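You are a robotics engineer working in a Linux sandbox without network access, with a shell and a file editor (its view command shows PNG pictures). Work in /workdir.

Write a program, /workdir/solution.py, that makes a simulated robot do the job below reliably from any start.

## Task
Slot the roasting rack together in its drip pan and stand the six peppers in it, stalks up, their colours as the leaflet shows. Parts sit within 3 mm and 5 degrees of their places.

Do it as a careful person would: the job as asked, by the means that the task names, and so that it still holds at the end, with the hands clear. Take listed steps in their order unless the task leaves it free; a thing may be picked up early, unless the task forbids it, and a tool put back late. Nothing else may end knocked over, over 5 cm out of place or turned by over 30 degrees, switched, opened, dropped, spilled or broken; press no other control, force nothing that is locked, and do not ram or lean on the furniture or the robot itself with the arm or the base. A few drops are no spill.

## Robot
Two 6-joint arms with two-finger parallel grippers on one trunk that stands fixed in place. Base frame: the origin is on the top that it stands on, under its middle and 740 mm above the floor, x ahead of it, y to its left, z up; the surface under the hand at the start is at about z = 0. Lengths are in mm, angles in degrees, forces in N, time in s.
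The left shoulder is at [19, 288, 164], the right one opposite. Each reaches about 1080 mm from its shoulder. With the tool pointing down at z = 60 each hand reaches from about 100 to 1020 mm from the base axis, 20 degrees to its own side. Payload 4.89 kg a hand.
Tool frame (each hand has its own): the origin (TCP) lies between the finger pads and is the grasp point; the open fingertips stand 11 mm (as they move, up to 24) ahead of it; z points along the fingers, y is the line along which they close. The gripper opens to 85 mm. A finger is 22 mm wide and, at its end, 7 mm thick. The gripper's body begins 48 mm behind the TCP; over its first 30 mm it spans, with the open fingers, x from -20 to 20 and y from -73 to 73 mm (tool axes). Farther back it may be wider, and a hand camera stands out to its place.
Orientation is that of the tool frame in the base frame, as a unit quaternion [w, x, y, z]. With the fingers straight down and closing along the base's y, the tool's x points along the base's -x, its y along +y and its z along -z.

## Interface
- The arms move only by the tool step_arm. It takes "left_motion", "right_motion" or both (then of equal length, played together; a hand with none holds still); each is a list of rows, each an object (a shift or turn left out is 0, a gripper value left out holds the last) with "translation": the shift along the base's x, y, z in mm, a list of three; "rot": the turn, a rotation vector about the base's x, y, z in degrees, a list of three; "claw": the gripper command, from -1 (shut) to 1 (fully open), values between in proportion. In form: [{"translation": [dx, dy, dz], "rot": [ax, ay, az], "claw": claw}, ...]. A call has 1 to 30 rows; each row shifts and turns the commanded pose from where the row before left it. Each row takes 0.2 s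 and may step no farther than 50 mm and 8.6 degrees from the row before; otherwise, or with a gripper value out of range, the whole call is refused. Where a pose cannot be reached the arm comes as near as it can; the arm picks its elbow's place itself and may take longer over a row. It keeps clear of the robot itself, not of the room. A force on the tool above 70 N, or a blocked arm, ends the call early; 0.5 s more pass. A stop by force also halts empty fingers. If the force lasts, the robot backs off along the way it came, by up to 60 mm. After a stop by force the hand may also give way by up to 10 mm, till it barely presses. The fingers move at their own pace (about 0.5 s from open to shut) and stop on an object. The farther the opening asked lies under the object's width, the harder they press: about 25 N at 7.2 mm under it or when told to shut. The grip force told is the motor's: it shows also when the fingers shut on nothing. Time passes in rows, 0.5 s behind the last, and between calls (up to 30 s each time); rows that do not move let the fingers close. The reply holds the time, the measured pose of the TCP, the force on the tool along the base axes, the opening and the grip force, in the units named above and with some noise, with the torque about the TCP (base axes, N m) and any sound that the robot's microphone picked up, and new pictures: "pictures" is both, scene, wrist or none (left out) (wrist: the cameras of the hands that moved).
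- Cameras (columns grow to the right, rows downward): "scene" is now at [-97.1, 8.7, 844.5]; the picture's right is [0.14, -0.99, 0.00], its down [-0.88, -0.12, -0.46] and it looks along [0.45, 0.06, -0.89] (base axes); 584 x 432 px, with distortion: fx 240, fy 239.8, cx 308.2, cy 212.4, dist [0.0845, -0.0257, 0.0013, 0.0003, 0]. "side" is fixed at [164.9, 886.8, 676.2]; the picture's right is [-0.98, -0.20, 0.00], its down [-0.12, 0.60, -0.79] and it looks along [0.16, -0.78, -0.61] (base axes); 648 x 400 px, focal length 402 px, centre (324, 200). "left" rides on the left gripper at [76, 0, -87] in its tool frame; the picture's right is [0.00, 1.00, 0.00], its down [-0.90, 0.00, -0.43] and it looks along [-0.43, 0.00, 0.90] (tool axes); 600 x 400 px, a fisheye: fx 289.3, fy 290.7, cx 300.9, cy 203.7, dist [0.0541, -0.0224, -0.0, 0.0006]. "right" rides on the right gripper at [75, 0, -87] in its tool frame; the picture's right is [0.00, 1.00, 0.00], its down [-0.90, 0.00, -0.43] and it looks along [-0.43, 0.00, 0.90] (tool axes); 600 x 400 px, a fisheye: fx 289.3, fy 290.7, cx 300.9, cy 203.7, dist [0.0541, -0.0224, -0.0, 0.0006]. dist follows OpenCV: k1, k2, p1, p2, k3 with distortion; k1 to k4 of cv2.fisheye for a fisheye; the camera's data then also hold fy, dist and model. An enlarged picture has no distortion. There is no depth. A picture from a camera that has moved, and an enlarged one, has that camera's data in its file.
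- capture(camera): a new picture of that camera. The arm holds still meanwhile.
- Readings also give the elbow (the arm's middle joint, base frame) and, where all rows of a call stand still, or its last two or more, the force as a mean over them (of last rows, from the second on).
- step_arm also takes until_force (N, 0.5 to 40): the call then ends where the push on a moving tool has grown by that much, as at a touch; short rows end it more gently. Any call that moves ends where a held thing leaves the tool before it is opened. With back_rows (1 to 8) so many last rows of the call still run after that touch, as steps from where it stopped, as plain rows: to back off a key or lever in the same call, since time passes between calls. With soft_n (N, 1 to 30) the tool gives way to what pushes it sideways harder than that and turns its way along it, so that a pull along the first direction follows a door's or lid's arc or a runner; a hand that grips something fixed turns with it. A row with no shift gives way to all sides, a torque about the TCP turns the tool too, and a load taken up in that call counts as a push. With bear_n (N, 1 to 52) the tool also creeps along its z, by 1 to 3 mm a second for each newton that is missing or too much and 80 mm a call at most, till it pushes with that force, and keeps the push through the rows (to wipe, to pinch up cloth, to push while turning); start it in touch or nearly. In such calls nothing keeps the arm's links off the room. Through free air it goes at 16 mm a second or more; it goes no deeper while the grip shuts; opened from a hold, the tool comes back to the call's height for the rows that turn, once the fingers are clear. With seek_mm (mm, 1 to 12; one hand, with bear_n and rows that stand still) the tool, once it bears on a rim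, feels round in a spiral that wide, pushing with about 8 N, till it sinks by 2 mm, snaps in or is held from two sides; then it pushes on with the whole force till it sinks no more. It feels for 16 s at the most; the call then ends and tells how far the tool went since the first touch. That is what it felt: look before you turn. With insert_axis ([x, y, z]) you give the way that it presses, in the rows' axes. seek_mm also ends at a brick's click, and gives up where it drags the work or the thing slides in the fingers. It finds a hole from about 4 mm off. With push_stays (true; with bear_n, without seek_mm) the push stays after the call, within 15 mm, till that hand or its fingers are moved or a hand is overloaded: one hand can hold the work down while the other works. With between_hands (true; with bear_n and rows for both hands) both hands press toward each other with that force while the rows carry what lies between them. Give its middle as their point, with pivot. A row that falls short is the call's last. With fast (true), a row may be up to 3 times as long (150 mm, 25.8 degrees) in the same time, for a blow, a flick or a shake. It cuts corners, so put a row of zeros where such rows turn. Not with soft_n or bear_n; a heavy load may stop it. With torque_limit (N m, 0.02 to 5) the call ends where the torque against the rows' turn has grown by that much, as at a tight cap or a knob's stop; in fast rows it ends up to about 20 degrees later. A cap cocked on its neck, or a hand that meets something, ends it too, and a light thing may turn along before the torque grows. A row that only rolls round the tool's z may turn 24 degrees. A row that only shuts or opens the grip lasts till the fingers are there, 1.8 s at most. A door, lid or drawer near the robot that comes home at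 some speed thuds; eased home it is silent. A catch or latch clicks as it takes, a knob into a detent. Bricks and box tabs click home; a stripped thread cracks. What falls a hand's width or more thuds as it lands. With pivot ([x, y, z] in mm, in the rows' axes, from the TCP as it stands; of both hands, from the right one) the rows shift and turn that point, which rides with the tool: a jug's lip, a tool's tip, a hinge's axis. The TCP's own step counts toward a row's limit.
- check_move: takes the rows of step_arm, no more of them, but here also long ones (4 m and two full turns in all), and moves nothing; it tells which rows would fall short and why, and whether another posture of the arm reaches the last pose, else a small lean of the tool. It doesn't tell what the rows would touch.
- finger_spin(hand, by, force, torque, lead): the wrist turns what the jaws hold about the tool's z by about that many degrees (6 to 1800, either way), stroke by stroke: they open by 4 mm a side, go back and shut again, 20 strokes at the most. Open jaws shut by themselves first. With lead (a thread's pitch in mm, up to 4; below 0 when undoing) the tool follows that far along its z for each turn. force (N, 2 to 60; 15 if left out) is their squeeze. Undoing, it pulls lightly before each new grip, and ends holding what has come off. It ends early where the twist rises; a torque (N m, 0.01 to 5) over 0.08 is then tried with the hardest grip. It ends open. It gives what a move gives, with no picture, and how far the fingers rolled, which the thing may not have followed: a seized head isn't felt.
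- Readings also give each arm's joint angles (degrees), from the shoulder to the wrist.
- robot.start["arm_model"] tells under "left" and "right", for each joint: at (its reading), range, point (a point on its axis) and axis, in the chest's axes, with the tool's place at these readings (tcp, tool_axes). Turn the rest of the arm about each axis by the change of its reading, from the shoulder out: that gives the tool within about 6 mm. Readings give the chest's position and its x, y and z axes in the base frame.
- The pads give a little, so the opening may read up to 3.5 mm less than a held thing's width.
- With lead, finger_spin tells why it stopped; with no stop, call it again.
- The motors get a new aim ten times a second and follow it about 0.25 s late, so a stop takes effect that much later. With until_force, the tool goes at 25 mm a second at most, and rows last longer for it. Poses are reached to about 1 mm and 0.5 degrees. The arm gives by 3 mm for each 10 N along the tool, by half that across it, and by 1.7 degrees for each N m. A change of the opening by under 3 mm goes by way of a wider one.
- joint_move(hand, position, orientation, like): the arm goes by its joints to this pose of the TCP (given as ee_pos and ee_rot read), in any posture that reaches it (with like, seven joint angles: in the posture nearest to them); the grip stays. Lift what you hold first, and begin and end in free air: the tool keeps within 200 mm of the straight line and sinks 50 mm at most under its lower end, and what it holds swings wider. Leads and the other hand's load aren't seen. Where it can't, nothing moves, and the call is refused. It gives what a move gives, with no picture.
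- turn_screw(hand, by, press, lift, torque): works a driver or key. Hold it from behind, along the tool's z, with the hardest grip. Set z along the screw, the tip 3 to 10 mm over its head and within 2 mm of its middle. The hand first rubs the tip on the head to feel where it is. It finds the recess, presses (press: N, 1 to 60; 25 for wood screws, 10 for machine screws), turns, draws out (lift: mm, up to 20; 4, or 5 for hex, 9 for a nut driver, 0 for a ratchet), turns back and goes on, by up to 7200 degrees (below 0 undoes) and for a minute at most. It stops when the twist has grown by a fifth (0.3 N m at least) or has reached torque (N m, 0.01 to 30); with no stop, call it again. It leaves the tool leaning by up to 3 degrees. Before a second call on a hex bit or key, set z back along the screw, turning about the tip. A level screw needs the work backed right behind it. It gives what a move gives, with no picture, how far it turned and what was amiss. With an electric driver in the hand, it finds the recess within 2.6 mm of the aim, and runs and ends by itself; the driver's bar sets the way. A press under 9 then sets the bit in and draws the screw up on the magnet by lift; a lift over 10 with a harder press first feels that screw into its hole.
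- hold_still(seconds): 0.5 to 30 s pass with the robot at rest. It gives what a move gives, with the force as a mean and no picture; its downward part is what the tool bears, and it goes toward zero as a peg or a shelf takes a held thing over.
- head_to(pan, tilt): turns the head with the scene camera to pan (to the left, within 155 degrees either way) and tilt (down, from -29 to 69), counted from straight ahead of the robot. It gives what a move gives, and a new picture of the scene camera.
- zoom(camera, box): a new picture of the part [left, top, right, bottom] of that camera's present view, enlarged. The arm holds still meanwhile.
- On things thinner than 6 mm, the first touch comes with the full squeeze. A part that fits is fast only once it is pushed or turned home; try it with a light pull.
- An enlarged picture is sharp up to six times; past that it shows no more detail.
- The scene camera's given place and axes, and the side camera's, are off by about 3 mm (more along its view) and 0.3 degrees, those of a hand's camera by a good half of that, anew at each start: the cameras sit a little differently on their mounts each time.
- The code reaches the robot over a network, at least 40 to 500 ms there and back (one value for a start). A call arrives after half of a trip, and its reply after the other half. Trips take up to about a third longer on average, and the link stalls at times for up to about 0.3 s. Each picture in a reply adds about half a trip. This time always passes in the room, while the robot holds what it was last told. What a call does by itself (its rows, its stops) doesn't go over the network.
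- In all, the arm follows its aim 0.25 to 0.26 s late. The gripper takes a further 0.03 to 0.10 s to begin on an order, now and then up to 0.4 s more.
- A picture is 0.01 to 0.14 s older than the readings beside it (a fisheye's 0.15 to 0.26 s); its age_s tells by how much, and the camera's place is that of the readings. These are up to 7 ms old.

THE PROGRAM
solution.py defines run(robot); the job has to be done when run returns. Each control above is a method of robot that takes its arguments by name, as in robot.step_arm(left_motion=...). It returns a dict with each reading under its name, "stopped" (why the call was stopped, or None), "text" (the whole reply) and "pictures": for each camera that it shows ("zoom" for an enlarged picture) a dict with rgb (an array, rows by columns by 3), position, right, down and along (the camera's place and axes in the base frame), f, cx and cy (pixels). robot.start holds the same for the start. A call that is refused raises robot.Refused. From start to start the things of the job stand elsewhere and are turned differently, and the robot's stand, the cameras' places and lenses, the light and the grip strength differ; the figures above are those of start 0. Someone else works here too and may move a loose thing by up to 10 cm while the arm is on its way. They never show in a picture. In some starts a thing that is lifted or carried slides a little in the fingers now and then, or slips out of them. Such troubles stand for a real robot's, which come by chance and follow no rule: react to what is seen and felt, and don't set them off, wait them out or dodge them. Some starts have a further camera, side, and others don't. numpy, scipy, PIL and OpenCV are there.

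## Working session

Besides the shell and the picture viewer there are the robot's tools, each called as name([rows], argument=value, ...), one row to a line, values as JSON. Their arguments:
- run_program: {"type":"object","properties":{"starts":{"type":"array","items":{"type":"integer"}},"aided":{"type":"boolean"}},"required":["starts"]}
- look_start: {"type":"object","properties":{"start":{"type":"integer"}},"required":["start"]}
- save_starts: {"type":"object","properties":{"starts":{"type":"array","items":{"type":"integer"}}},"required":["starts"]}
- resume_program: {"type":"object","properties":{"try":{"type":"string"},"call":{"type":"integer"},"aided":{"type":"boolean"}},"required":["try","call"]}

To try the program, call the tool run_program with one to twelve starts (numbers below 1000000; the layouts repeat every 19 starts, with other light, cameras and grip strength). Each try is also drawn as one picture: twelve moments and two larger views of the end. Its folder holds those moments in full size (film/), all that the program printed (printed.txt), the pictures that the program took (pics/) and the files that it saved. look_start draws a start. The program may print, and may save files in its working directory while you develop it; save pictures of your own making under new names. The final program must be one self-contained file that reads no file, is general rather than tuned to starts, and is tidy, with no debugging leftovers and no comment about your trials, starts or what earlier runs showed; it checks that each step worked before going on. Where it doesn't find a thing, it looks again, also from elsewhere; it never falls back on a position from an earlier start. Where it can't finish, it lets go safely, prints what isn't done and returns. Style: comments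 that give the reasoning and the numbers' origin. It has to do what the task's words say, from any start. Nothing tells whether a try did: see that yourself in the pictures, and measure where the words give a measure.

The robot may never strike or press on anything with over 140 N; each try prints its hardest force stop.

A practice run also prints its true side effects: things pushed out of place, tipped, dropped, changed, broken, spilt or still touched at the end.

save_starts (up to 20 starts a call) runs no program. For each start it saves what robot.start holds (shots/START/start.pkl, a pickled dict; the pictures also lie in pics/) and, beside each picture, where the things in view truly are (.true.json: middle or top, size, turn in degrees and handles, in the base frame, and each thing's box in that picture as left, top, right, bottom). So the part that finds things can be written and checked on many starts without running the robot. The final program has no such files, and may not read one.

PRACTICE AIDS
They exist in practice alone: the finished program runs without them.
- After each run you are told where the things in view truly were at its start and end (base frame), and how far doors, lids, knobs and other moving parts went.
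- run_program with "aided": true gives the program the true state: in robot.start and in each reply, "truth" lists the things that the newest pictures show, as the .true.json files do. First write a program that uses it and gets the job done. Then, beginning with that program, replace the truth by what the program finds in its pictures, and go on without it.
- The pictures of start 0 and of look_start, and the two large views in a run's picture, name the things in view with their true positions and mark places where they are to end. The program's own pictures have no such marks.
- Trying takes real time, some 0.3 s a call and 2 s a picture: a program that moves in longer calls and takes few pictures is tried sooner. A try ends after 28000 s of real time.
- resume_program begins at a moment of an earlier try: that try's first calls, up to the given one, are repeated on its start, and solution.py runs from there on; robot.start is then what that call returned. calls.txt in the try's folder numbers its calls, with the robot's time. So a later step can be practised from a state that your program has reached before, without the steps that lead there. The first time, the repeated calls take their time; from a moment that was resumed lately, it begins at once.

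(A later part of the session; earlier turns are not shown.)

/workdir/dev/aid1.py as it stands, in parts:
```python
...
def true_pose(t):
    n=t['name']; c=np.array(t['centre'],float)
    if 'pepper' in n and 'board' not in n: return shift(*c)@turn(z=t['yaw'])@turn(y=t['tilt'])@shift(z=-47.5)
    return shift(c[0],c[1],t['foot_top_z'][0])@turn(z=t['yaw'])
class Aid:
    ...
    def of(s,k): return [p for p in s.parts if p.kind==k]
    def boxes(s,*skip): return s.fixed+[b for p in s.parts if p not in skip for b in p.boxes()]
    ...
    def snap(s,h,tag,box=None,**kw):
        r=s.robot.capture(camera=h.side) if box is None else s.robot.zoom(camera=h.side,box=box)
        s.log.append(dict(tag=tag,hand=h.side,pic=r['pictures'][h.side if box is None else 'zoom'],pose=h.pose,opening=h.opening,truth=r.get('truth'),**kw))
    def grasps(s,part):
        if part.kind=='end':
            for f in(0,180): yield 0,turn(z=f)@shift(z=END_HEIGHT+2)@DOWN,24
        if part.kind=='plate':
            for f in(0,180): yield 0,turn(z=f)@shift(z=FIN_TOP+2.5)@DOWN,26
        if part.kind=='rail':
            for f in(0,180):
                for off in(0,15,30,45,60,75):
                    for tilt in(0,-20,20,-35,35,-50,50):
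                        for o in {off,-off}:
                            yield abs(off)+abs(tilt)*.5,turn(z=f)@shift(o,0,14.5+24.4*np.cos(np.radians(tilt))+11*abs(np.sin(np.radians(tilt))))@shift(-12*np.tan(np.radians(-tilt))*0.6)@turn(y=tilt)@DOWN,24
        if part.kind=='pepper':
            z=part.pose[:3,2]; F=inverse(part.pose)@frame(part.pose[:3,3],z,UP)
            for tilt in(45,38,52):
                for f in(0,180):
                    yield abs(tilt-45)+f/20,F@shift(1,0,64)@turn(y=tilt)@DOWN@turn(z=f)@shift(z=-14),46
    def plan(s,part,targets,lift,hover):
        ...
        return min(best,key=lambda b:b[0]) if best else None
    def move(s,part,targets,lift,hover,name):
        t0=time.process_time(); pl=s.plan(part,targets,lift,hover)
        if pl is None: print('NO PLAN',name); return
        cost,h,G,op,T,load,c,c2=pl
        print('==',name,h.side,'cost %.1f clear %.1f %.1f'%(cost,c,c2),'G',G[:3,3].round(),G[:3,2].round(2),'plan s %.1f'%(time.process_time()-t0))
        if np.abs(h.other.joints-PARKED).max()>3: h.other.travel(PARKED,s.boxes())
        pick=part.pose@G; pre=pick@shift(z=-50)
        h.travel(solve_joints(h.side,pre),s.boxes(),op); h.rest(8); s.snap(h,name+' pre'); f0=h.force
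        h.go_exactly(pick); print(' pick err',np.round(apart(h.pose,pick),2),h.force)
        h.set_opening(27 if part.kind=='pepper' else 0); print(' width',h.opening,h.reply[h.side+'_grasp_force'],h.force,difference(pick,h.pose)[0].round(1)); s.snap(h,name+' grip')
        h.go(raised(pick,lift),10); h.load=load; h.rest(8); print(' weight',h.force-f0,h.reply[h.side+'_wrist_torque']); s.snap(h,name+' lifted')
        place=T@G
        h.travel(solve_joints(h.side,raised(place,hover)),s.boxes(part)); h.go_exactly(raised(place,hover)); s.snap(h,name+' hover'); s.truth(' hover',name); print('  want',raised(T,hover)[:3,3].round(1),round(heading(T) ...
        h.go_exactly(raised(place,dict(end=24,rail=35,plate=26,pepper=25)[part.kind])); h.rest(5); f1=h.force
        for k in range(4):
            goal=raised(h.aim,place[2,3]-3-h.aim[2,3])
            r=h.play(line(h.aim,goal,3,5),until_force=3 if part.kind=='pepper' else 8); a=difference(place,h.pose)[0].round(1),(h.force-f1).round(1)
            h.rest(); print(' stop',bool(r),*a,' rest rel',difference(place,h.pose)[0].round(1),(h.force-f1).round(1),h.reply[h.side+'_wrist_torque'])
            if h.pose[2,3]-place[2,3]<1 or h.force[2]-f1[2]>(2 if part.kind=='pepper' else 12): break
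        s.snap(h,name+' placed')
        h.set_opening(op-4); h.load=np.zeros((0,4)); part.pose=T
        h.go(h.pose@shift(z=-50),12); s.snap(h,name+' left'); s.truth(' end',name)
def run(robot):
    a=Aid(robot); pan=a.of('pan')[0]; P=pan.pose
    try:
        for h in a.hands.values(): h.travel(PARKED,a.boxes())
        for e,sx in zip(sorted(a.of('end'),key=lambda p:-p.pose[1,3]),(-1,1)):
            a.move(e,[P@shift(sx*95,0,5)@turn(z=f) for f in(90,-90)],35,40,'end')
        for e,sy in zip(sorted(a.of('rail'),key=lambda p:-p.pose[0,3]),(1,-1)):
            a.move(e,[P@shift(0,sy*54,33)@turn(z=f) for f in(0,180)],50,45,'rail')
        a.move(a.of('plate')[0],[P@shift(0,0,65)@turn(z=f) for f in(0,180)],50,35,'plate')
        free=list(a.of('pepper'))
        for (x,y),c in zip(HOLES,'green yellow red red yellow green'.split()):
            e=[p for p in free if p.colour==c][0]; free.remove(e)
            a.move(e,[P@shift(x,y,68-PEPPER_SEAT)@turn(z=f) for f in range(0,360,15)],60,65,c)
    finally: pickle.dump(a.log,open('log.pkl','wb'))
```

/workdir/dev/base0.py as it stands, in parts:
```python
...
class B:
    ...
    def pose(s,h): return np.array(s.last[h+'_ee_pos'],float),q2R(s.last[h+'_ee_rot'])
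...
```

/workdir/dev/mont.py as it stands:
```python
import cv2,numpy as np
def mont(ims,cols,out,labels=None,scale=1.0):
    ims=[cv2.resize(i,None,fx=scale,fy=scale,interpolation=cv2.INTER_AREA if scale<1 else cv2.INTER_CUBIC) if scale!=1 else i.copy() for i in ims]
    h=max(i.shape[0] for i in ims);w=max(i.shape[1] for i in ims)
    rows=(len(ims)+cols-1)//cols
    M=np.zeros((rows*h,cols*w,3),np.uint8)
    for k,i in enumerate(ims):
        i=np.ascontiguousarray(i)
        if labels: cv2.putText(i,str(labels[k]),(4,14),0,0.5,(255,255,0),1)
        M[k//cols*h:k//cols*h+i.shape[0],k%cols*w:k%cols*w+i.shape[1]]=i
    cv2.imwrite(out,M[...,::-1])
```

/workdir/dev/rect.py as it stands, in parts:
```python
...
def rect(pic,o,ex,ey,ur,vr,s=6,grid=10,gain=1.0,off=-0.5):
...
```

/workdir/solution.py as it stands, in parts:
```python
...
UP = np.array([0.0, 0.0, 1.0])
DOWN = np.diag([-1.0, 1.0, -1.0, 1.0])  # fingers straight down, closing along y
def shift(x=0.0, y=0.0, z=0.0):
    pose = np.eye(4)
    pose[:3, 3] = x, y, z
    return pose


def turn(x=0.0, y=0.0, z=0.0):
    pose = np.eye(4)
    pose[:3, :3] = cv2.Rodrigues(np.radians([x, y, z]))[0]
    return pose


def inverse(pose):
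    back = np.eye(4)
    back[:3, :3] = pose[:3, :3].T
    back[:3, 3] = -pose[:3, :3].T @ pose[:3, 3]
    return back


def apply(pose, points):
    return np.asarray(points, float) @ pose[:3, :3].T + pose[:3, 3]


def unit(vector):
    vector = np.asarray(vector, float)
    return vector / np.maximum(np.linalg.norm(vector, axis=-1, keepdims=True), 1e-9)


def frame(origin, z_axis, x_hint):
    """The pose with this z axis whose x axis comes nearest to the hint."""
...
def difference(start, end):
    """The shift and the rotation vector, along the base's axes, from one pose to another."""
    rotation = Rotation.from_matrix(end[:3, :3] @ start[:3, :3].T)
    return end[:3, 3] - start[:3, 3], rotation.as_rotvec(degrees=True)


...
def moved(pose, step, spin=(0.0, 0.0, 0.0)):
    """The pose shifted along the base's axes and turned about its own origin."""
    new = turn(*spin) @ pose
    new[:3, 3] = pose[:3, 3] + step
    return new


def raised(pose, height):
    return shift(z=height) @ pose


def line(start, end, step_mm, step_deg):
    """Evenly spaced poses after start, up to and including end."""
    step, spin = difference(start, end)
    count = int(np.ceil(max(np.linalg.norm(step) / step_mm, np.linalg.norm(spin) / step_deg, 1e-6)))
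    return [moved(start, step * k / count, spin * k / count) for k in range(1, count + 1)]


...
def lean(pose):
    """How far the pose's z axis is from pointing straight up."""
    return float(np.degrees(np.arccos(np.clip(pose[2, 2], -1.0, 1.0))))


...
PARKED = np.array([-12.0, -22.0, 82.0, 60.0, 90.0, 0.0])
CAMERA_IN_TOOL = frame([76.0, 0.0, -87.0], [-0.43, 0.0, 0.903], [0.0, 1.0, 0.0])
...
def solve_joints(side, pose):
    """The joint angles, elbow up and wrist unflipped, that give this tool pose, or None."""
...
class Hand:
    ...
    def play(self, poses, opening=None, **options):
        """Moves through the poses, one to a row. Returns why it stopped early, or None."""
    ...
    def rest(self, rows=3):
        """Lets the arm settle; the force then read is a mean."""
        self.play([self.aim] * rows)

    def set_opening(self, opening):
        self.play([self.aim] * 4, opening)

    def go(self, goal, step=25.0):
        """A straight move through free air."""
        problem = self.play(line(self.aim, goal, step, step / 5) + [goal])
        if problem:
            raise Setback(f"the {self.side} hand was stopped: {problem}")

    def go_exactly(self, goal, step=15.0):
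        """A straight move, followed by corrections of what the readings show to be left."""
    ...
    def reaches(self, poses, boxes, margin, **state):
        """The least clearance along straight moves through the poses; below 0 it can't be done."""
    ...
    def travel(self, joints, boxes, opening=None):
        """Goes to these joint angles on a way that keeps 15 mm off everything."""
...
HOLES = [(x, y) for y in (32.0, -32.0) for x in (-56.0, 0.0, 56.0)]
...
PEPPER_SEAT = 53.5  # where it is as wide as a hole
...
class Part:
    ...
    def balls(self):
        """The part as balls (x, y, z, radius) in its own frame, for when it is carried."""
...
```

```bash
cd /workdir; D=$(ls -d runs/* | tail -1); head -85 $D/printed.txt | cut -c1-170 | grep -v "pick err"
```

```text
== end right cost 3.8 clear 20.5 46.3 G [ 0.  0. 84.] [ 0.  0. -1.] plan s 0.1
 width 4.1 20.8 [ 0.1 -0.5 -0.1] [0.5 0.3 0.1]
 weight [ 0.4  1.1 -0.4] [0.0, -0.01, -0.04]
 hover [([341.0, 107.0, 13.0], -89.0, 0), ([339.0, 202.0, 87.0], 1.0, 0)]
  want [339.3 202.   45. ] 1
 stop False [ 0.6 -0.1  0.2] [-0.3 -0.1  5.6]  rest rel [ 0.6 -0.1  0.2] [-1.5 -0.6  5. ] [0.0, -0.09, -0.06]
 end [([341.0, 107.0, 13.0], -89.0, 0), ([340.0, 202.0, 46.0], 1.0, 0)]
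== end left cost 1.7 clear 45.7 46.3 G [ 0.  0. 84.] [ 0.  0. -1.] plan s 0.2
 width 3.8 21.5 [-0.3 -0.5 -0.4] [-0.2  0.5  0.3]
 weight [-0.4 -1.4 -1.3] [0.0, 0.0, 0.0]
 hover [([341.0, 107.0, 13.0], -89.0, 0), ([340.0, 202.0, 46.0], 1.0, 0), ([342.0, 12.0, 85.0], 1.0, 0)]
  want [342.7  12.   45. ] 1
 stop True [ 0.2  0.1 16.4] [-0.3 -0.8  1. ]  rest rel [ 0.1 -0.  16.4] [ 0.  -2.1  0.2] [-0.02, 0.0, 0.0]
 stop True [ 0.3 -0.  16. ] [-0.1  0.1  1.4]  rest rel [ 0.2 -0.1 16. ] [ 0.  -0.7  0.9] [0.03, 0.01, -0.02]
 stop True [ 0.4 -0.2 15.4] [ 0.2 -0.3  1.1]  rest rel [ 1.2 -0.2 15.1] [-0.6  0.   0.7] [0.01, -0.04, 0.03]
 stop True [ 0.9 -0.6  9.5] [-0.4 -0.6  2. ]  rest rel [ 0.9 -0.6  9.5] [-1.2 -0.6  1.6] [0.04, -0.03, -0.04]
 end [([341.0, 107.0, 13.0], -89.0, 0), ([340.0, 202.0, 46.0], 1.0, 0), ([347.0, 12.0, 56.0], 1.0, 9)]
== rail right cost 5.0 clear 5.0 38.3 G [ 0.  0. 39.] [ 0.  0. -1.] plan s 0.1
 width 4.0 21.7 [ 0.3 -0.8 -0.8] [-0.4 -0.2  0.4]
 weight [ 0.4 -0.1 -0.6] [-0.02, -0.02, 0.02]
 hover [([343.0, 96.0, 13.0], -91.0, 0), ([395.0, 109.0, 93.0], -89.0, 1)]
  want [395.  107.9  78. ] -89
 stop True [ 0.8  0.8 23. ] [ 0.9 -1.  -1.6]  rest rel [-0.1  0.4 23.3] [ 1.6  0.8 -1.2] [0.13, 0.0, 0.07]
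 stop True [ 0.4  0.8 15.3] [ 0.1 -2.8 -1.2]  rest rel [-0.3  0.6 15.6] [-0.1  0.7 -0.5] [0.18, -0.04, 0.09]
 stop True [ 0.   0.9 15.2] [ 0.9 -2.  -1.5]  rest rel [-0.7  0.5 15.7] [-0.4  1.4 -0.6] [0.16, -0.03, 0.08]
 stop True [-0.4  1.6  9.8] [-0.3 -1.8 -0.7]  rest rel [-0.5  1.5 10.2] [0.  1.5 1.3] [0.14, 0.0, 0.04]
 end [([343.0, 96.0, 13.0], -91.0, 0), ([395.0, 114.0, 56.0], -89.0, 19)]
== rail right cost 20.3 clear 0.5 38.3 G [-15.   0.  39.] [ 0.  0. -1.] plan s 0.2
 width 3.8 21.5 [ 0.3 -0.7  0. ] [-0.1 -0.1  0.2]
 weight [-1.2  0.4  0.5] [-0.01, -0.04, 0.02]
 hover [([343.0, 96.0, 13.0], -91.0, 0), ([287.0, 106.0, 93.0], -89.0, 0), ([395.0, 114.0, 56.0], -89.0, 19)]
  want [287.  106.1  78. ] -89
 stop True [-0.   0.3 29.5] [ 0.  -0.1  0.2]  rest rel [ 0.1  0.4 29.8] [ 1.1 -0.1 -0.2] [0.16, 0.02, -0.03]
 stop True [-0.   0.6 29.5] [ 0.1 -0.6  1.5]  rest rel [-0.   0.7 29.6] [ 1.3 -0.4 -0.5] [0.04, -0.02, -0.07]
 stop True [-0.   0.7 29.5] [ 0.9 -1.5  0.8]  rest rel [-0.   0.8 29.5] [ 1.4 -0.8  0.4] [0.08, 0.0, -0.02]
 stop True [-0.   0.4 29.4] [ 0.3 -0.6  1.1]  rest rel [-0.   0.4 29.4] [-0.3 -1.4  0.6] [0.07, -0.02, 0.01]
 end [([343.0, 96.0, 13.0], -91.0, 0), ([284.0, 106.0, 74.0], -89.0, 13), ([395.0, 113.0, 55.0], -89.0, 19)]
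== plate left cost 4.7 clear 5.8 32.8 G [ 0.  0. 30.] [ 0.  0. -1.] plan s 0.2
 width 5.8 24.3 [-0.1 -0.1  0.8] [0.  0.5 0.1]
 weight [-0.5  0.4 -1.7] [-0.01, 0.03, -0.02]
 hover [([341.0, 22.0, 13.0], -94.0, 0), ([341.0, 110.0, 110.0], -89.0, 27)]
  want [341. 107. 100.] -89
 stop True [ 0.3  0.3 24.5] [-0.5 -0.4 -9. ]  rest rel [ 0.   1.3 24.8] [-0.7 -1.4 -7.4] [0.0, -0.01, -0.01]
 stop True [ 0.   1.5 24.4] [-1.3 -0.6 -8.9]  rest rel [ 0.   1.4 24.6] [-1.5  0.  -8. ] [-0.02, 0.01, 0.01]
 stop True [-0.3  1.1 24.3] [-0.3  0.2 -7.8]  rest rel [-0.2  1.  24.4] [-0.2 -0.6 -8.7] [0.0, 0.02, 0.0]
 stop True [-0.3  0.9 24.1] [ 0.  -0.2 -7.8]  rest rel [-0.2  0.8 24.1] [-0.4 -0.2 -8.6] [0.03, -0.04, -0.01]
 end [([341.0, 22.0, 13.0], -94.0, 0), ([333.0, 42.0, 69.0], -86.0, 24)]
NO PLAN green
NO PLAN yellow
NO PLAN red
NO PLAN red
NO PLAN yellow
NO PLAN green
```

```bash
cd /workdir && cat > dev/look1.py <<'EOF'

def camview(h,a,target,dist,az,el,roll=(0,180,90,-90),B=None):
    d=-np.array([np.cos(np.radians(el))*np.cos(np.radians(az)),np.cos(np.radians(el))*np.sin(np.radians(az)),np.sin(np.radians(el))])
    for r in roll:
        C=frame(np.array(target)-d*dist,d,np.cross(d,UP) if el<89 else [0,1,0])@turn(z=r)@turn(x=-12)
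        T=C@inverse(CAMERA_IN_TOOL)
        if h.reaches([T],B or a.boxes(),8)>0:
            h.travel(solve_joints(h.side,T),B or a.boxes()); h.rest(); return True
    print('no view',target,az,el); return False
def zoomat(a,h,tag,target,size):
    C=h.pose@CAMERA_IN_TOOL; d=apply(inverse(C),target); th=np.arctan2(np.hypot(*d[:2]),d[2]); uv=np.array([300.9,203.7])+289.3*th*(1+.054*th*th)*unit(d[:2])
    s=size/2; a.snap(h,tag,[int(uv[0]-s),int(uv[1]-s),int(uv[0]+s),int(uv[1]+s)])
def run(robot):
    a=Aid(robot); P=a.of('pan')[0].pose; L,R=a.hands['left'],a.hands['right']
    try:
        for h in a.hands.values(): h.travel(PARKED,a.boxes())
        E=max(a.of('end'),key=lambda p:p.pose[1,3])
        t=apply(E.pose,[0,0,80])
        if camview(R,a,t,130,0,50): zoomat(a,R,'tab',t,100)
        t=apply(P,[95,-68,25])
        if camview(R,a,t,150,0,55): zoomat(a,R,'stop',t,100)
        t=apply(P,[95,-33,25])
        zoomat(a,R,'mouth',t,100)
        R.travel(PARKED,a.boxes())
        for part,G in((max(a.of('rail'),key=lambda p:p.pose[0,3]),shift(z=39)@turn(z=180)@DOWN),(a.of('plate')[0],shift(z=29)@DOWN)):
            if L.reaches([part.pose@G],a.boxes(part),0,opening=24)<0: G=turn(z=180)@G
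            pick=part.pose@G
            L.travel(solve_joints('left',raised(pick,50)),a.boxes(),24); L.go_exactly(pick); L.set_opening(0); L.go(raised(pick,60),10)
            load=part.balls(); load[:,:3]=apply(inverse(G),load[:,:3]); L.load=load
            show=moved(pick,np.array([330,200,300])-pick[:3,3])
            show=moved(show,0,[0,0,0]) if part.kind=='rail' else moved(show,0,[-50,0,0])
            if part.kind=='rail': show=moved(show,0,[0,0,90 if L.reaches([moved(show,0,[0,0,90])],a.boxes(part),0)>0 else -90])
            L.travel(solve_joints('left',show),a.boxes(part)); L.rest(); T=L.pose@inverse(G); old=part.pose; part.pose=T
            ts=[apply(T,[s*95,0,8 if part.kind=='rail' else 0]) for s in(-1,1)]; t=max(ts,key=lambda p:p[0]-p[1]*2)
            if part.kind=='rail':
                if camview(R,a,t,190,-90,5): zoomat(a,R,'notch',t,100); a.log[-1]['T']=T
            else:
                if camview(R,a,t,190,-90,0): zoomat(a,R,'slot',t,100); a.log[-1]['T']=T; a.snap(R,'under',T=T)
            R.travel(PARKED,a.boxes()); part.pose=old
            L.travel(solve_joints('left',raised(pick,40)),a.boxes(part)); L.go_exactly(raised(pick,16)); L.go(raised(pick,1),5); L.set_opening(24); L.load=np.zeros((0,4)); L.go(raised(pick,50))
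    finally: pickle.dump(a.log,open('log.pkl','wb'))
EOF
cat src/10* src/20* src/30* src/40* dev/aid1.py dev/look1.py > solution.py
```

```text
(no output)
```

run_program(starts=[0], aided=true)

```text
start 0: the program crashed; ended at 33 s after 13 calls; force stops 0; side effects: none; picture: runs/010_start0/film.png
truly, at the start (base frame, mm): drip pan middle [341.0, 107.0, 13.0], turned -89.0 degrees; rack end middle [340.0, -60.0, 51.0], turned 0.0 degrees; rack rail middle [228.0, 405.0, 26.0], turned -94.0 degrees; rack end middle [340.0, -107.0, 51.0], turned 0.0 degrees; rack rail middle [276.0, 401.0, 26.0], turned -94.0 degrees; holed plate middle [378.0, 395.0, 24.0], turned -94.0 degrees; red pepper middle [398.0, -223.0, 24.0], turned -4.0 degrees; yellow pepper middle [282.0, -170.0, 24.0], turned 4.0 degrees; green pepper middle [282.0, -276.0, 24.0], turned 3.0 degrees; green pepper middle [398.0, -170.0, 24.0], turned -175.0 degrees; yellow pepper middle [398.0, -276.0, 24.0], turned 178.0 degrees; red pepper middle [282.0, -223.0, 24.0], turned 174.0 degrees; roasting rack leaflet middle [611.0, 139.0, 133.0], turned -90.0 degrees; blue dish cloth middle [331.0, -422.0, 19.0]; pepper board middle [340.0, -175.0, 12.0], turned -90.0 degrees
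truly, at the end (base frame, mm): drip pan middle [341.0, 107.0, 13.0], turned -89.0 degrees; rack end middle [340.0, -60.0, 51.0], turned 0.0 degrees; rack rail middle [228.0, 405.0, 26.0], turned -94.0 degrees; rack end middle [340.0, -107.0, 51.0], turned 0.0 degrees; rack rail middle [276.0, 401.0, 26.0], turned -94.0 degrees; holed plate middle [378.0, 395.0, 24.0], turned -94.0 degrees; red pepper middle [398.0, -223.0, 24.0], turned -4.0 degrees; yellow pepper middle [282.0, -170.0, 24.0], turned 4.0 degrees; green pepper middle [282.0, -276.0, 24.0], turned 3.0 degrees; green pepper middle [398.0, -170.0, 24.0], turned -175.0 degrees; yellow pepper middle [398.0, -276.0, 24.0], turned 178.0 degrees; red pepper middle [282.0, -223.0, 24.0], turned 174.0 degrees; rack board middle [328.0, 398.0, 11.0], turned -94.0 degrees; red napkin middle [351.0, 660.0, 13.0]; roasting rack leaflet middle [611.0, 139.0, 133.0], turned -90.0 degrees
Traceback (most recent call last):
  File "solution.py", line 629, in run
    L.travel(solve_joints('left',raised(pick,50)),a.boxes(),24); L.go_exactly(pick); L.set_opening(0); L.go(raised(pick,60),10)
                                                                 ~~~~~~~~~~~~^^^^^^
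  File "solution.py", line 397, in go_exactly
    self.go(goal, step)
    ~~~~~~~^^^^^^^^^^^^
  File "solution.py", line 393, in go
    raise Setback(f"the {self.side} hand was stopped: {problem}")
<run_path>.Setback: the left hand was stopped: fell short
```

```bash
cd /workdir; D=$(ls -d runs/* | tail -1); python3 -c "
import pickle,sys
sys.path.insert(0,'dev')
from mont import *
L=pickle.load(open('$D/log.pkl','rb'))
g=lambda i:(255*(i/255.)**.7).astype(np.uint8)
mont([g(l['pic']['rgb']) for l in L],3,'pics/m1.png',[l['tag'] for l in L])
"
```

```text
(no output)
```

View /workdir/pics/m1.png

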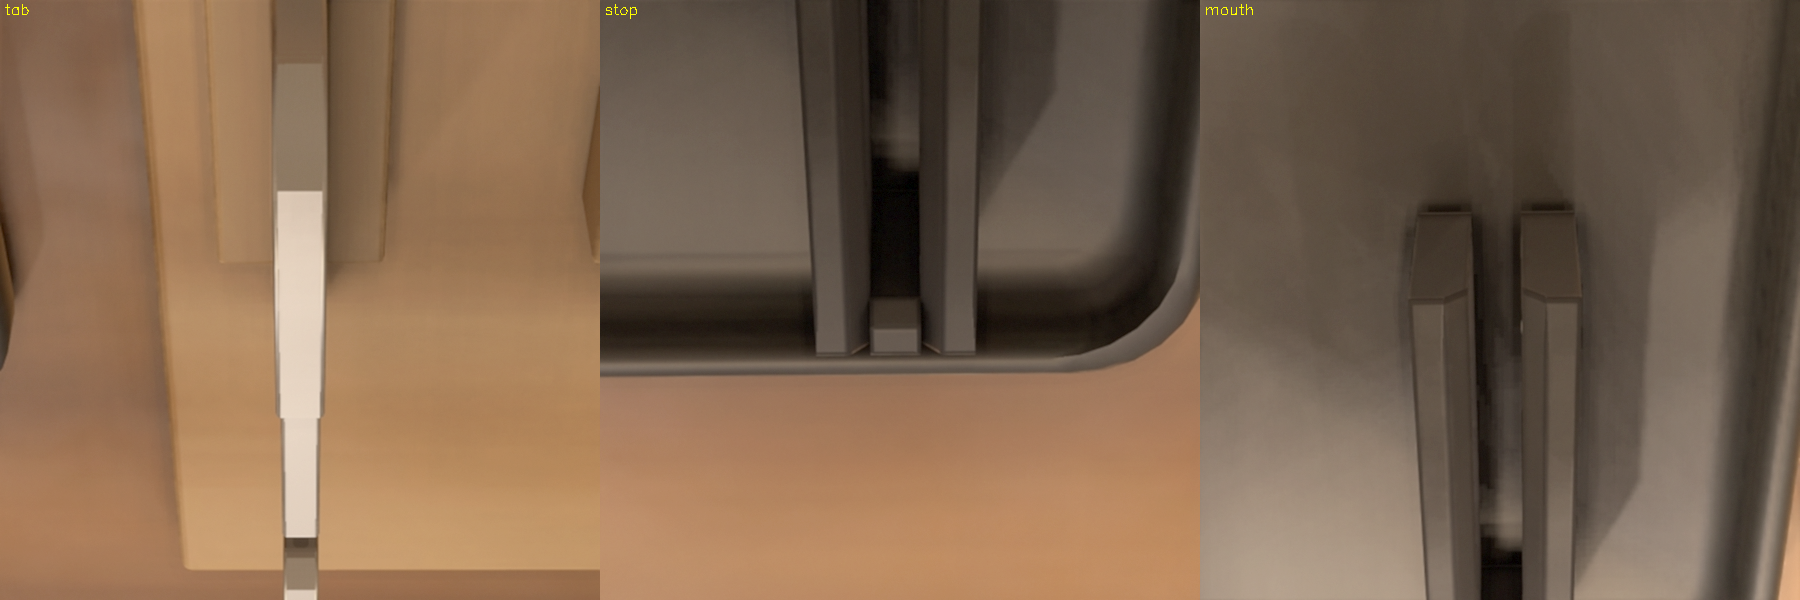

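```bash
cd /workdir && python3 - <<'EOF'
s=open('dev/look1.py').read()
i=s.index("        E=max("); j=s.index("    finally")
s=s[:i]+'''        for part,G,H,O in((max(a.of('rail'),key=lambda p:p.pose[0,3]),shift(z=39)@DOWN,R,L),(a.of('plate')[0],shift(z=29)@DOWN,L,R)):
            if H.reaches([part.pose@G],a.boxes(part),0,opening=24)<0: G=turn(z=180)@G
            pick=part.pose@G
            H.travel(solve_joints(H.side,raised(pick,50)),a.boxes(),24); H.go_exactly(pick); H.set_opening(0); H.go(raised(pick,60),10)
            load=part.balls(); load[:,:3]=apply(inverse(G),load[:,:3]); H.load=load
            show=moved(pick,np.array([330,0 if H is R else 150,330])-pick[:3,3])
            show=moved(show,0,[0,0,90]) if part.kind=='rail' else moved(show,0,[-50,0,0])
            H.travel(solve_joints(H.side,show),a.boxes(part)); H.rest(); T=H.pose@inverse(G); old=part.pose; part.pose=T
            ts=[apply(T,[s*95,0,8 if part.kind=='rail' else 0]) for s in(-1,1)]; t=max(ts,key=lambda p:p[0]-p[1]*2)
            if part.kind=='rail':
                if camview(O,a,t,190,90,10): zoomat(a,O,'notch',t,100); a.log[-1]['T']=T
            else:
                if camview(O,a,t,190,-90,0): zoomat(a,O,'slot',t,100); a.log[-1]['T']=T; a.snap(O,'under',T=T)
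            O.travel(PARKED,a.boxes()); part.pose=old
            H.travel(solve_joints(H.side,raised(pick,40)),a.boxes(part)); H.go_exactly(raised(pick,16)); H.go(raised(pick,1),5); H.set_opening(24); H.load=np.zeros((0,4)); H.go(raised(pick,50)); H.travel(PARKED,a.boxes())
'''+s[j:]
open('dev/look1.py','w').write(s)
EOF
cat src/10* src/20* src/30* src/40* dev/aid1.py dev/look1.py > solution.py
```

```text
(no output)
```

run_program(starts=[0], aided=true)

```text
start 0: the program ran to its end; ended at 120 s after 47 calls; force stops 0; side effects: none; picture: runs/011_start0/film.png
truly, at the start (base frame, mm): drip pan middle [341.0, 107.0, 13.0], turned -89.0 degrees; rack end middle [340.0, -60.0, 51.0], turned 0.0 degrees; rack rail middle [228.0, 405.0, 26.0], turned -94.0 degrees; rack end middle [340.0, -107.0, 51.0], turned 0.0 degrees; rack rail middle [276.0, 401.0, 26.0], turned -94.0 degrees; holed plate middle [378.0, 395.0, 24.0], turned -94.0 degrees; red pepper middle [398.0, -223.0, 24.0], turned -4.0 degrees; yellow pepper middle [282.0, -170.0, 24.0], turned 4.0 degrees; green pepper middle [282.0, -276.0, 24.0], turned 3.0 degrees; green pepper middle [398.0, -170.0, 24.0], turned -175.0 degrees; yellow pepper middle [398.0, -276.0, 24.0], turned 178.0 degrees; red pepper middle [282.0, -223.0, 24.0], turned 174.0 degrees; roasting rack leaflet middle [611.0, 139.0, 133.0], turned -90.0 degrees; blue dish cloth middle [331.0, -422.0, 19.0]; pepper board middle [340.0, -175.0, 12.0], turned -90.0 degrees
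truly, at the end (base frame, mm): drip pan middle [341.0, 107.0, 13.0], turned -89.0 degrees; rack end middle [340.0, -60.0, 51.0], turned 0.0 degrees; rack rail middle [228.0, 405.0, 26.0], turned -94.0 degrees; rack end middle [340.0, -107.0, 51.0], turned 0.0 degrees; rack rail middle [276.0, 402.0, 26.0], turned -94.0 degrees; holed plate middle [378.0, 395.0, 24.0], turned -94.0 degrees; red pepper middle [398.0, -223.0, 24.0], turned -4.0 degrees; yellow pepper middle [282.0, -170.0, 24.0], turned 4.0 degrees; green pepper middle [282.0, -276.0, 24.0], turned 3.0 degrees; green pepper middle [398.0, -170.0, 24.0], turned -175.0 degrees; yellow pepper middle [398.0, -276.0, 24.0], turned 178.0 degrees; red pepper middle [282.0, -223.0, 24.0], turned 174.0 degrees
```

```bash
cd /workdir; D=$(ls -d runs/* | tail -1); python3 -c "
import pickle,sys
sys.path.insert(0,'dev')
from mont import *;from rect import *
L=pickle.load(open('$D/log.pkl','rb'))
g=lambda i:(255*(i/255.)**.7).astype(np.uint8)
T=L[0]['T']; s=np.sign((L[0]['pic']['position']-T[:3,3])@T[:3,0])
mont([rect(L[0]['pic'],T[:3,3],T[:3,0]*s,T[:3,2],(70,120),(-10,40),12,5,1.4)]+[g(l['pic']['rgb']) for l in L[1:]],3,'pics/m1.png',[l['tag'] for l in L])
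"
```

```text
(no output)
```

View /workdir/pics/m1.png

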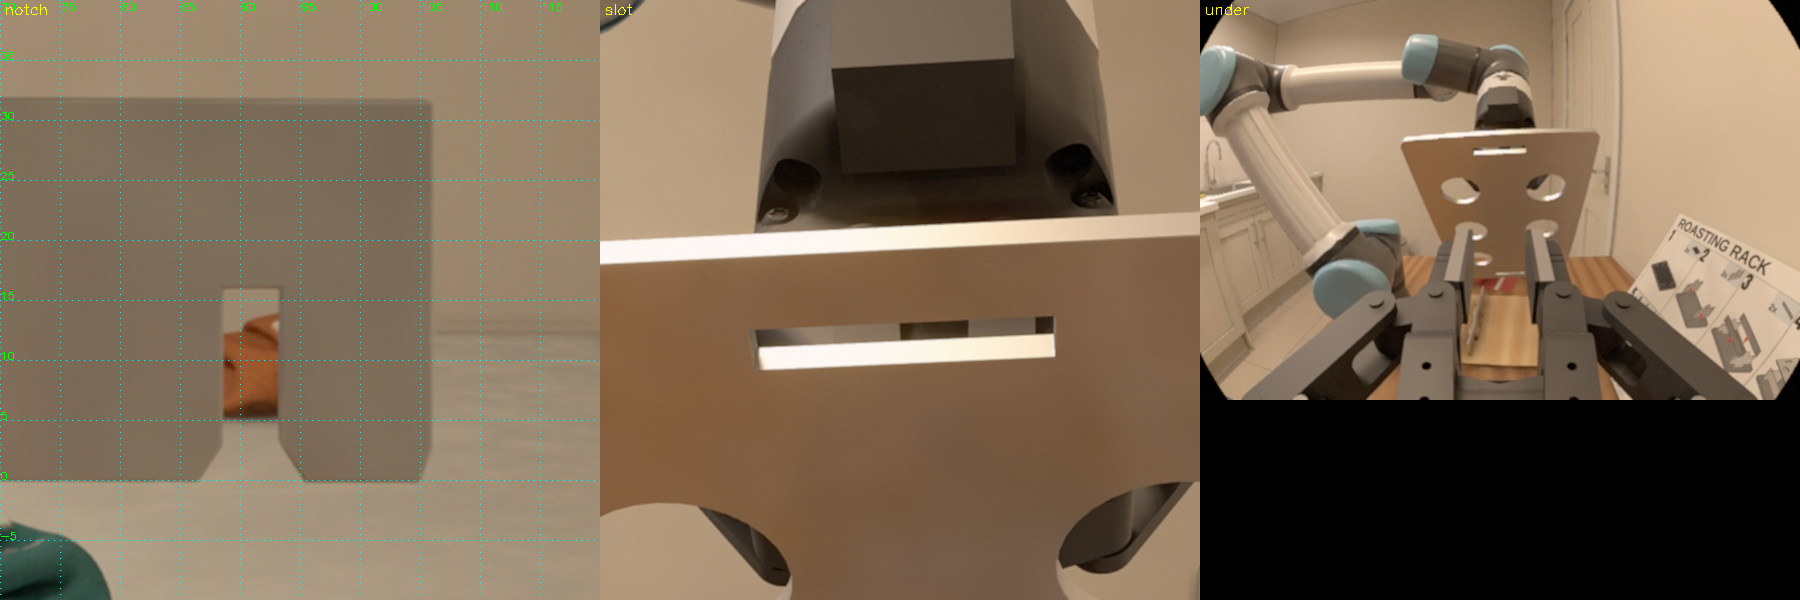

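```bash
cd /workdir && python3 - <<'EOF'
s=open('dev/aid1.py').read()
i=s.index("    def move(s,part"); j=s.index("def run(robot)")
s=s[:i]+'''    def watch(s,tag,r,held=None):
        for t in r['truth']:
            n=t['name']; k={'drip pan':'pan','rack end':'end','rack rail':'rail','holed plate':'plate','pepper board':'pepper board','rack board':'rack board'}.get(n) or ('pepper' if n.endswith('pepper') else None)
            if not k: continue
            c=np.array(t['centre']); mid=dict(pan=12.5,end=41,rail=16,plate=14,pepper=47.5).get(k,11)
            c_of=lambda p: apply(p.pose,[0,0,mid])
            cand=[p for p in s.of(k) if k!='pepper' or p.colour==n.split()[0]]
            others=[np.array(u['centre']) for u in r['truth'] if u['name']==n and u is not t]
            cand=[p for p in cand if not any(np.linalg.norm(c_of(p)-o)<5 for o in others)] or cand
            p=min(cand,key=lambda p:np.linalg.norm(c_of(p)-c)); d=c-c_of(p); dt=t['tilt']-lean(p.pose)
            if np.linalg.norm(d)>2.6 or abs(dt)>2:
                print('  !!',tag,n,'held' if p is held else '','off by',d.round(),'now',c,t['yaw'],t['tilt'],'t=%.0f'%s.hands['left'].reply['time_s'])
                if p is not held: p.pose=true_pose(t)
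    def move(s,part,targets_of,lift,hover,name):
        pan=s.of('pan')[0]
        for attempt in range(3):
            s.watch('before',s.robot.capture(camera='scene')); targets=targets_of(pan.pose); old=part.pose
            t0=time.process_time(); pl=s.plan(part,targets,lift,hover)
            if pl is None: print('NO PLAN',name); return
            cost,h,G,op,T,load,c,c2=pl; T=inverse(pan.pose)@T
            print('==',name,h.side,'cost %.0f clear %.1f %.1f'%(cost,c,c2),'G',G[:3,3].round(),G[:3,2].round(2),'plan s %.1f'%(time.process_time()-t0))
            if np.abs(h.other.joints-PARKED).max()>3: h.other.travel(PARKED,s.boxes())
            pick=part.pose@G; pre=pick@shift(z=-50)
            h.travel(solve_joints(h.side,pre),s.boxes(),op); s.watch('pre',s.snap(h,name+' pre'))
            if part.pose is old: break
        h.go_exactly(pick); h.set_opening(26 if part.kind=='pepper' else 0); w=h.opening; s.snap(h,name+' grip')
        h.go(raised(pick,lift),10); h.load=load; part.pose=h.pose@inverse(G); s.watch('lifted',s.snap(h,name+' lifted'),part)
        try: h.travel(solve_joints(h.side,raised(pan.pose@T@G,hover)),s.boxes(part))
        except Setback as e:
            print('  !! LOST',e); s.robot.hold_still(seconds=1); h.load=np.zeros((0,4)); h.travel(PARKED,s.boxes(part)); s.watch('lost',s.robot.capture(camera='scene')); return
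        part.pose=h.pose@inverse(G); r=s.snap(h,name+' hover'); s.watch('hover',r,part); place=pan.pose@T@G
        top=dict(end=20,rail=32,plate=22,pepper=12)[part.kind]
        h.go_exactly(raised(place,top+2.5),6); h.rest(5); f1=h.force
        r=h.play(line(h.aim,raised(h.aim,-(top+2)),1.0,5),until_force=1.5); a=difference(place,h.pose)[0].round(1)
        h.rest(4); print('   width %.1f->%.1f stop'%(w,h.opening),bool(r),a,(h.force-f1).round(1),h.reply[h.side+'_wrist_torque'])
        s.snap(h,name+' placed')
        h.set_opening(h.opening+5); h.set_opening(op); h.load=np.zeros((0,4)); part.pose=pan.pose@T
        h.go(h.pose@shift(z=-50),12); s.watch('after',s.snap(h,name+' left'))
'''+s[j:]
s=s.replace("truth=r.get('truth'),**kw))","truth=r.get('truth'),**kw)); return r")
s=s.replace("[P@shift","lambda P:[P@shift").replace("@shift(z=-14),46","@shift(z=-15),39").replace("END_HEIGHT+2)","END_HEIGHT-12)").replace("FIN_TOP+2.5","FIN_TOP+1.5")
s=s.replace("    finally: pickle","        for h in a.hands.values(): h.travel(PARKED,a.boxes())\n        print('FINAL',[(t['name'][:8],t['centre'][2],t['tilt']) for t in robot.capture(camera='scene')['truth'] if 'tilt' in t])\n    finally: pickle")
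open('dev/aid1.py','w').write(s)
EOF
cat src/10* src/20* src/30* src/40* dev/aid1.py > solution.py
cat > dev/t_plan.py <<'EOF'
import glob,json,sys
exec(open('solution.py').read())
class FR:
    def __init__(s,k):
        s.start=pickle.load(open(f'shots/{k}/start.pkl','rb')); s.start['truth']=[t for f in glob.glob(f'shots/{k}/pics/*.true.json') for t in json.load(open(f))['things']]
for k in map(int,sys.argv[1:]):
    a=Aid(FR(k)); P=a.of('pan')[0].pose; o=[]
    if not a.of('pepper board'): a.parts.append(Part('pepper board',max(a.of('end'),key=lambda p:p.pose[1,3]).pose@shift(0,-115,-10)@turn(z=-90)))
    def mv(e,T,l,h):
        t=time.time(); pl=a.plan(e,T,l,h)
        if pl is None: o.append('NONE'); e.pose=T[0]; return
        cost,h,G,op,T,load,c,c2=pl; e.pose=T; o.append('%s%d'%(h.side[0],cost)+('(%d,%d)'%(G[0,3],np.degrees(np.arcsin(G[0,2]))) if e.kind=='rail' else '')+('c%.0f/%.0f'%(c,c2) if e.kind=='pepper' else ''))
    for e,sx in zip(sorted(a.of('end'),key=lambda p:-p.pose[1,3]),(-1,1)): mv(e,[P@shift(sx*95,0,5)@turn(z=f) for f in(90,-90)],35,40)
    for e,sy in zip(sorted(a.of('rail'),key=lambda p:-p.pose[0,3]),(1,-1)): mv(e,[P@shift(0,sy*54,33)@turn(z=f) for f in(0,180)],50,45)
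    mv(a.of('plate')[0],[P@shift(0,0,65)@turn(z=f) for f in(0,180)],50,35)
    free=list(a.of('pepper'))
    for (x,y),c in zip(HOLES,'green yellow red red yellow green'.split()):
        e=[p for p in free if p.colour==c][0]; free.remove(e)
        mv(e,[P@shift(x,y,68-PEPPER_SEAT)@turn(z=f) for f in range(0,360,15)],60,65)
    print(k,*o,flush=True)
EOF
time python3 dev/t_plan.py 0 1 2 6 12 18
```

```text
0 r3 l1 r5(0,0) r20(-15,0) l4 NONE NONE NONE NONE NONE NONE
1 r4 l4 r6(0,0) r7(0,0) l3 NONE NONE NONE NONE NONE NONE
2 r4 r2 r5(0,0) NONE l4 NONE NONE NONE NONE NONE NONE
6 r3 l4 r6(0,0) l101(65,-35) l4 NONE NONE NONE NONE NONE NONE
12 l6 l5 l60(-47,20) NONE l7 NONE NONE NONE NONE NONE NONE
18 l4 l6 r8(0,0) NONE l5 NONE NONE NONE NONE NONE NONE
real	1m26.754s
user	1m26.520s
sys	0m0.172s
```

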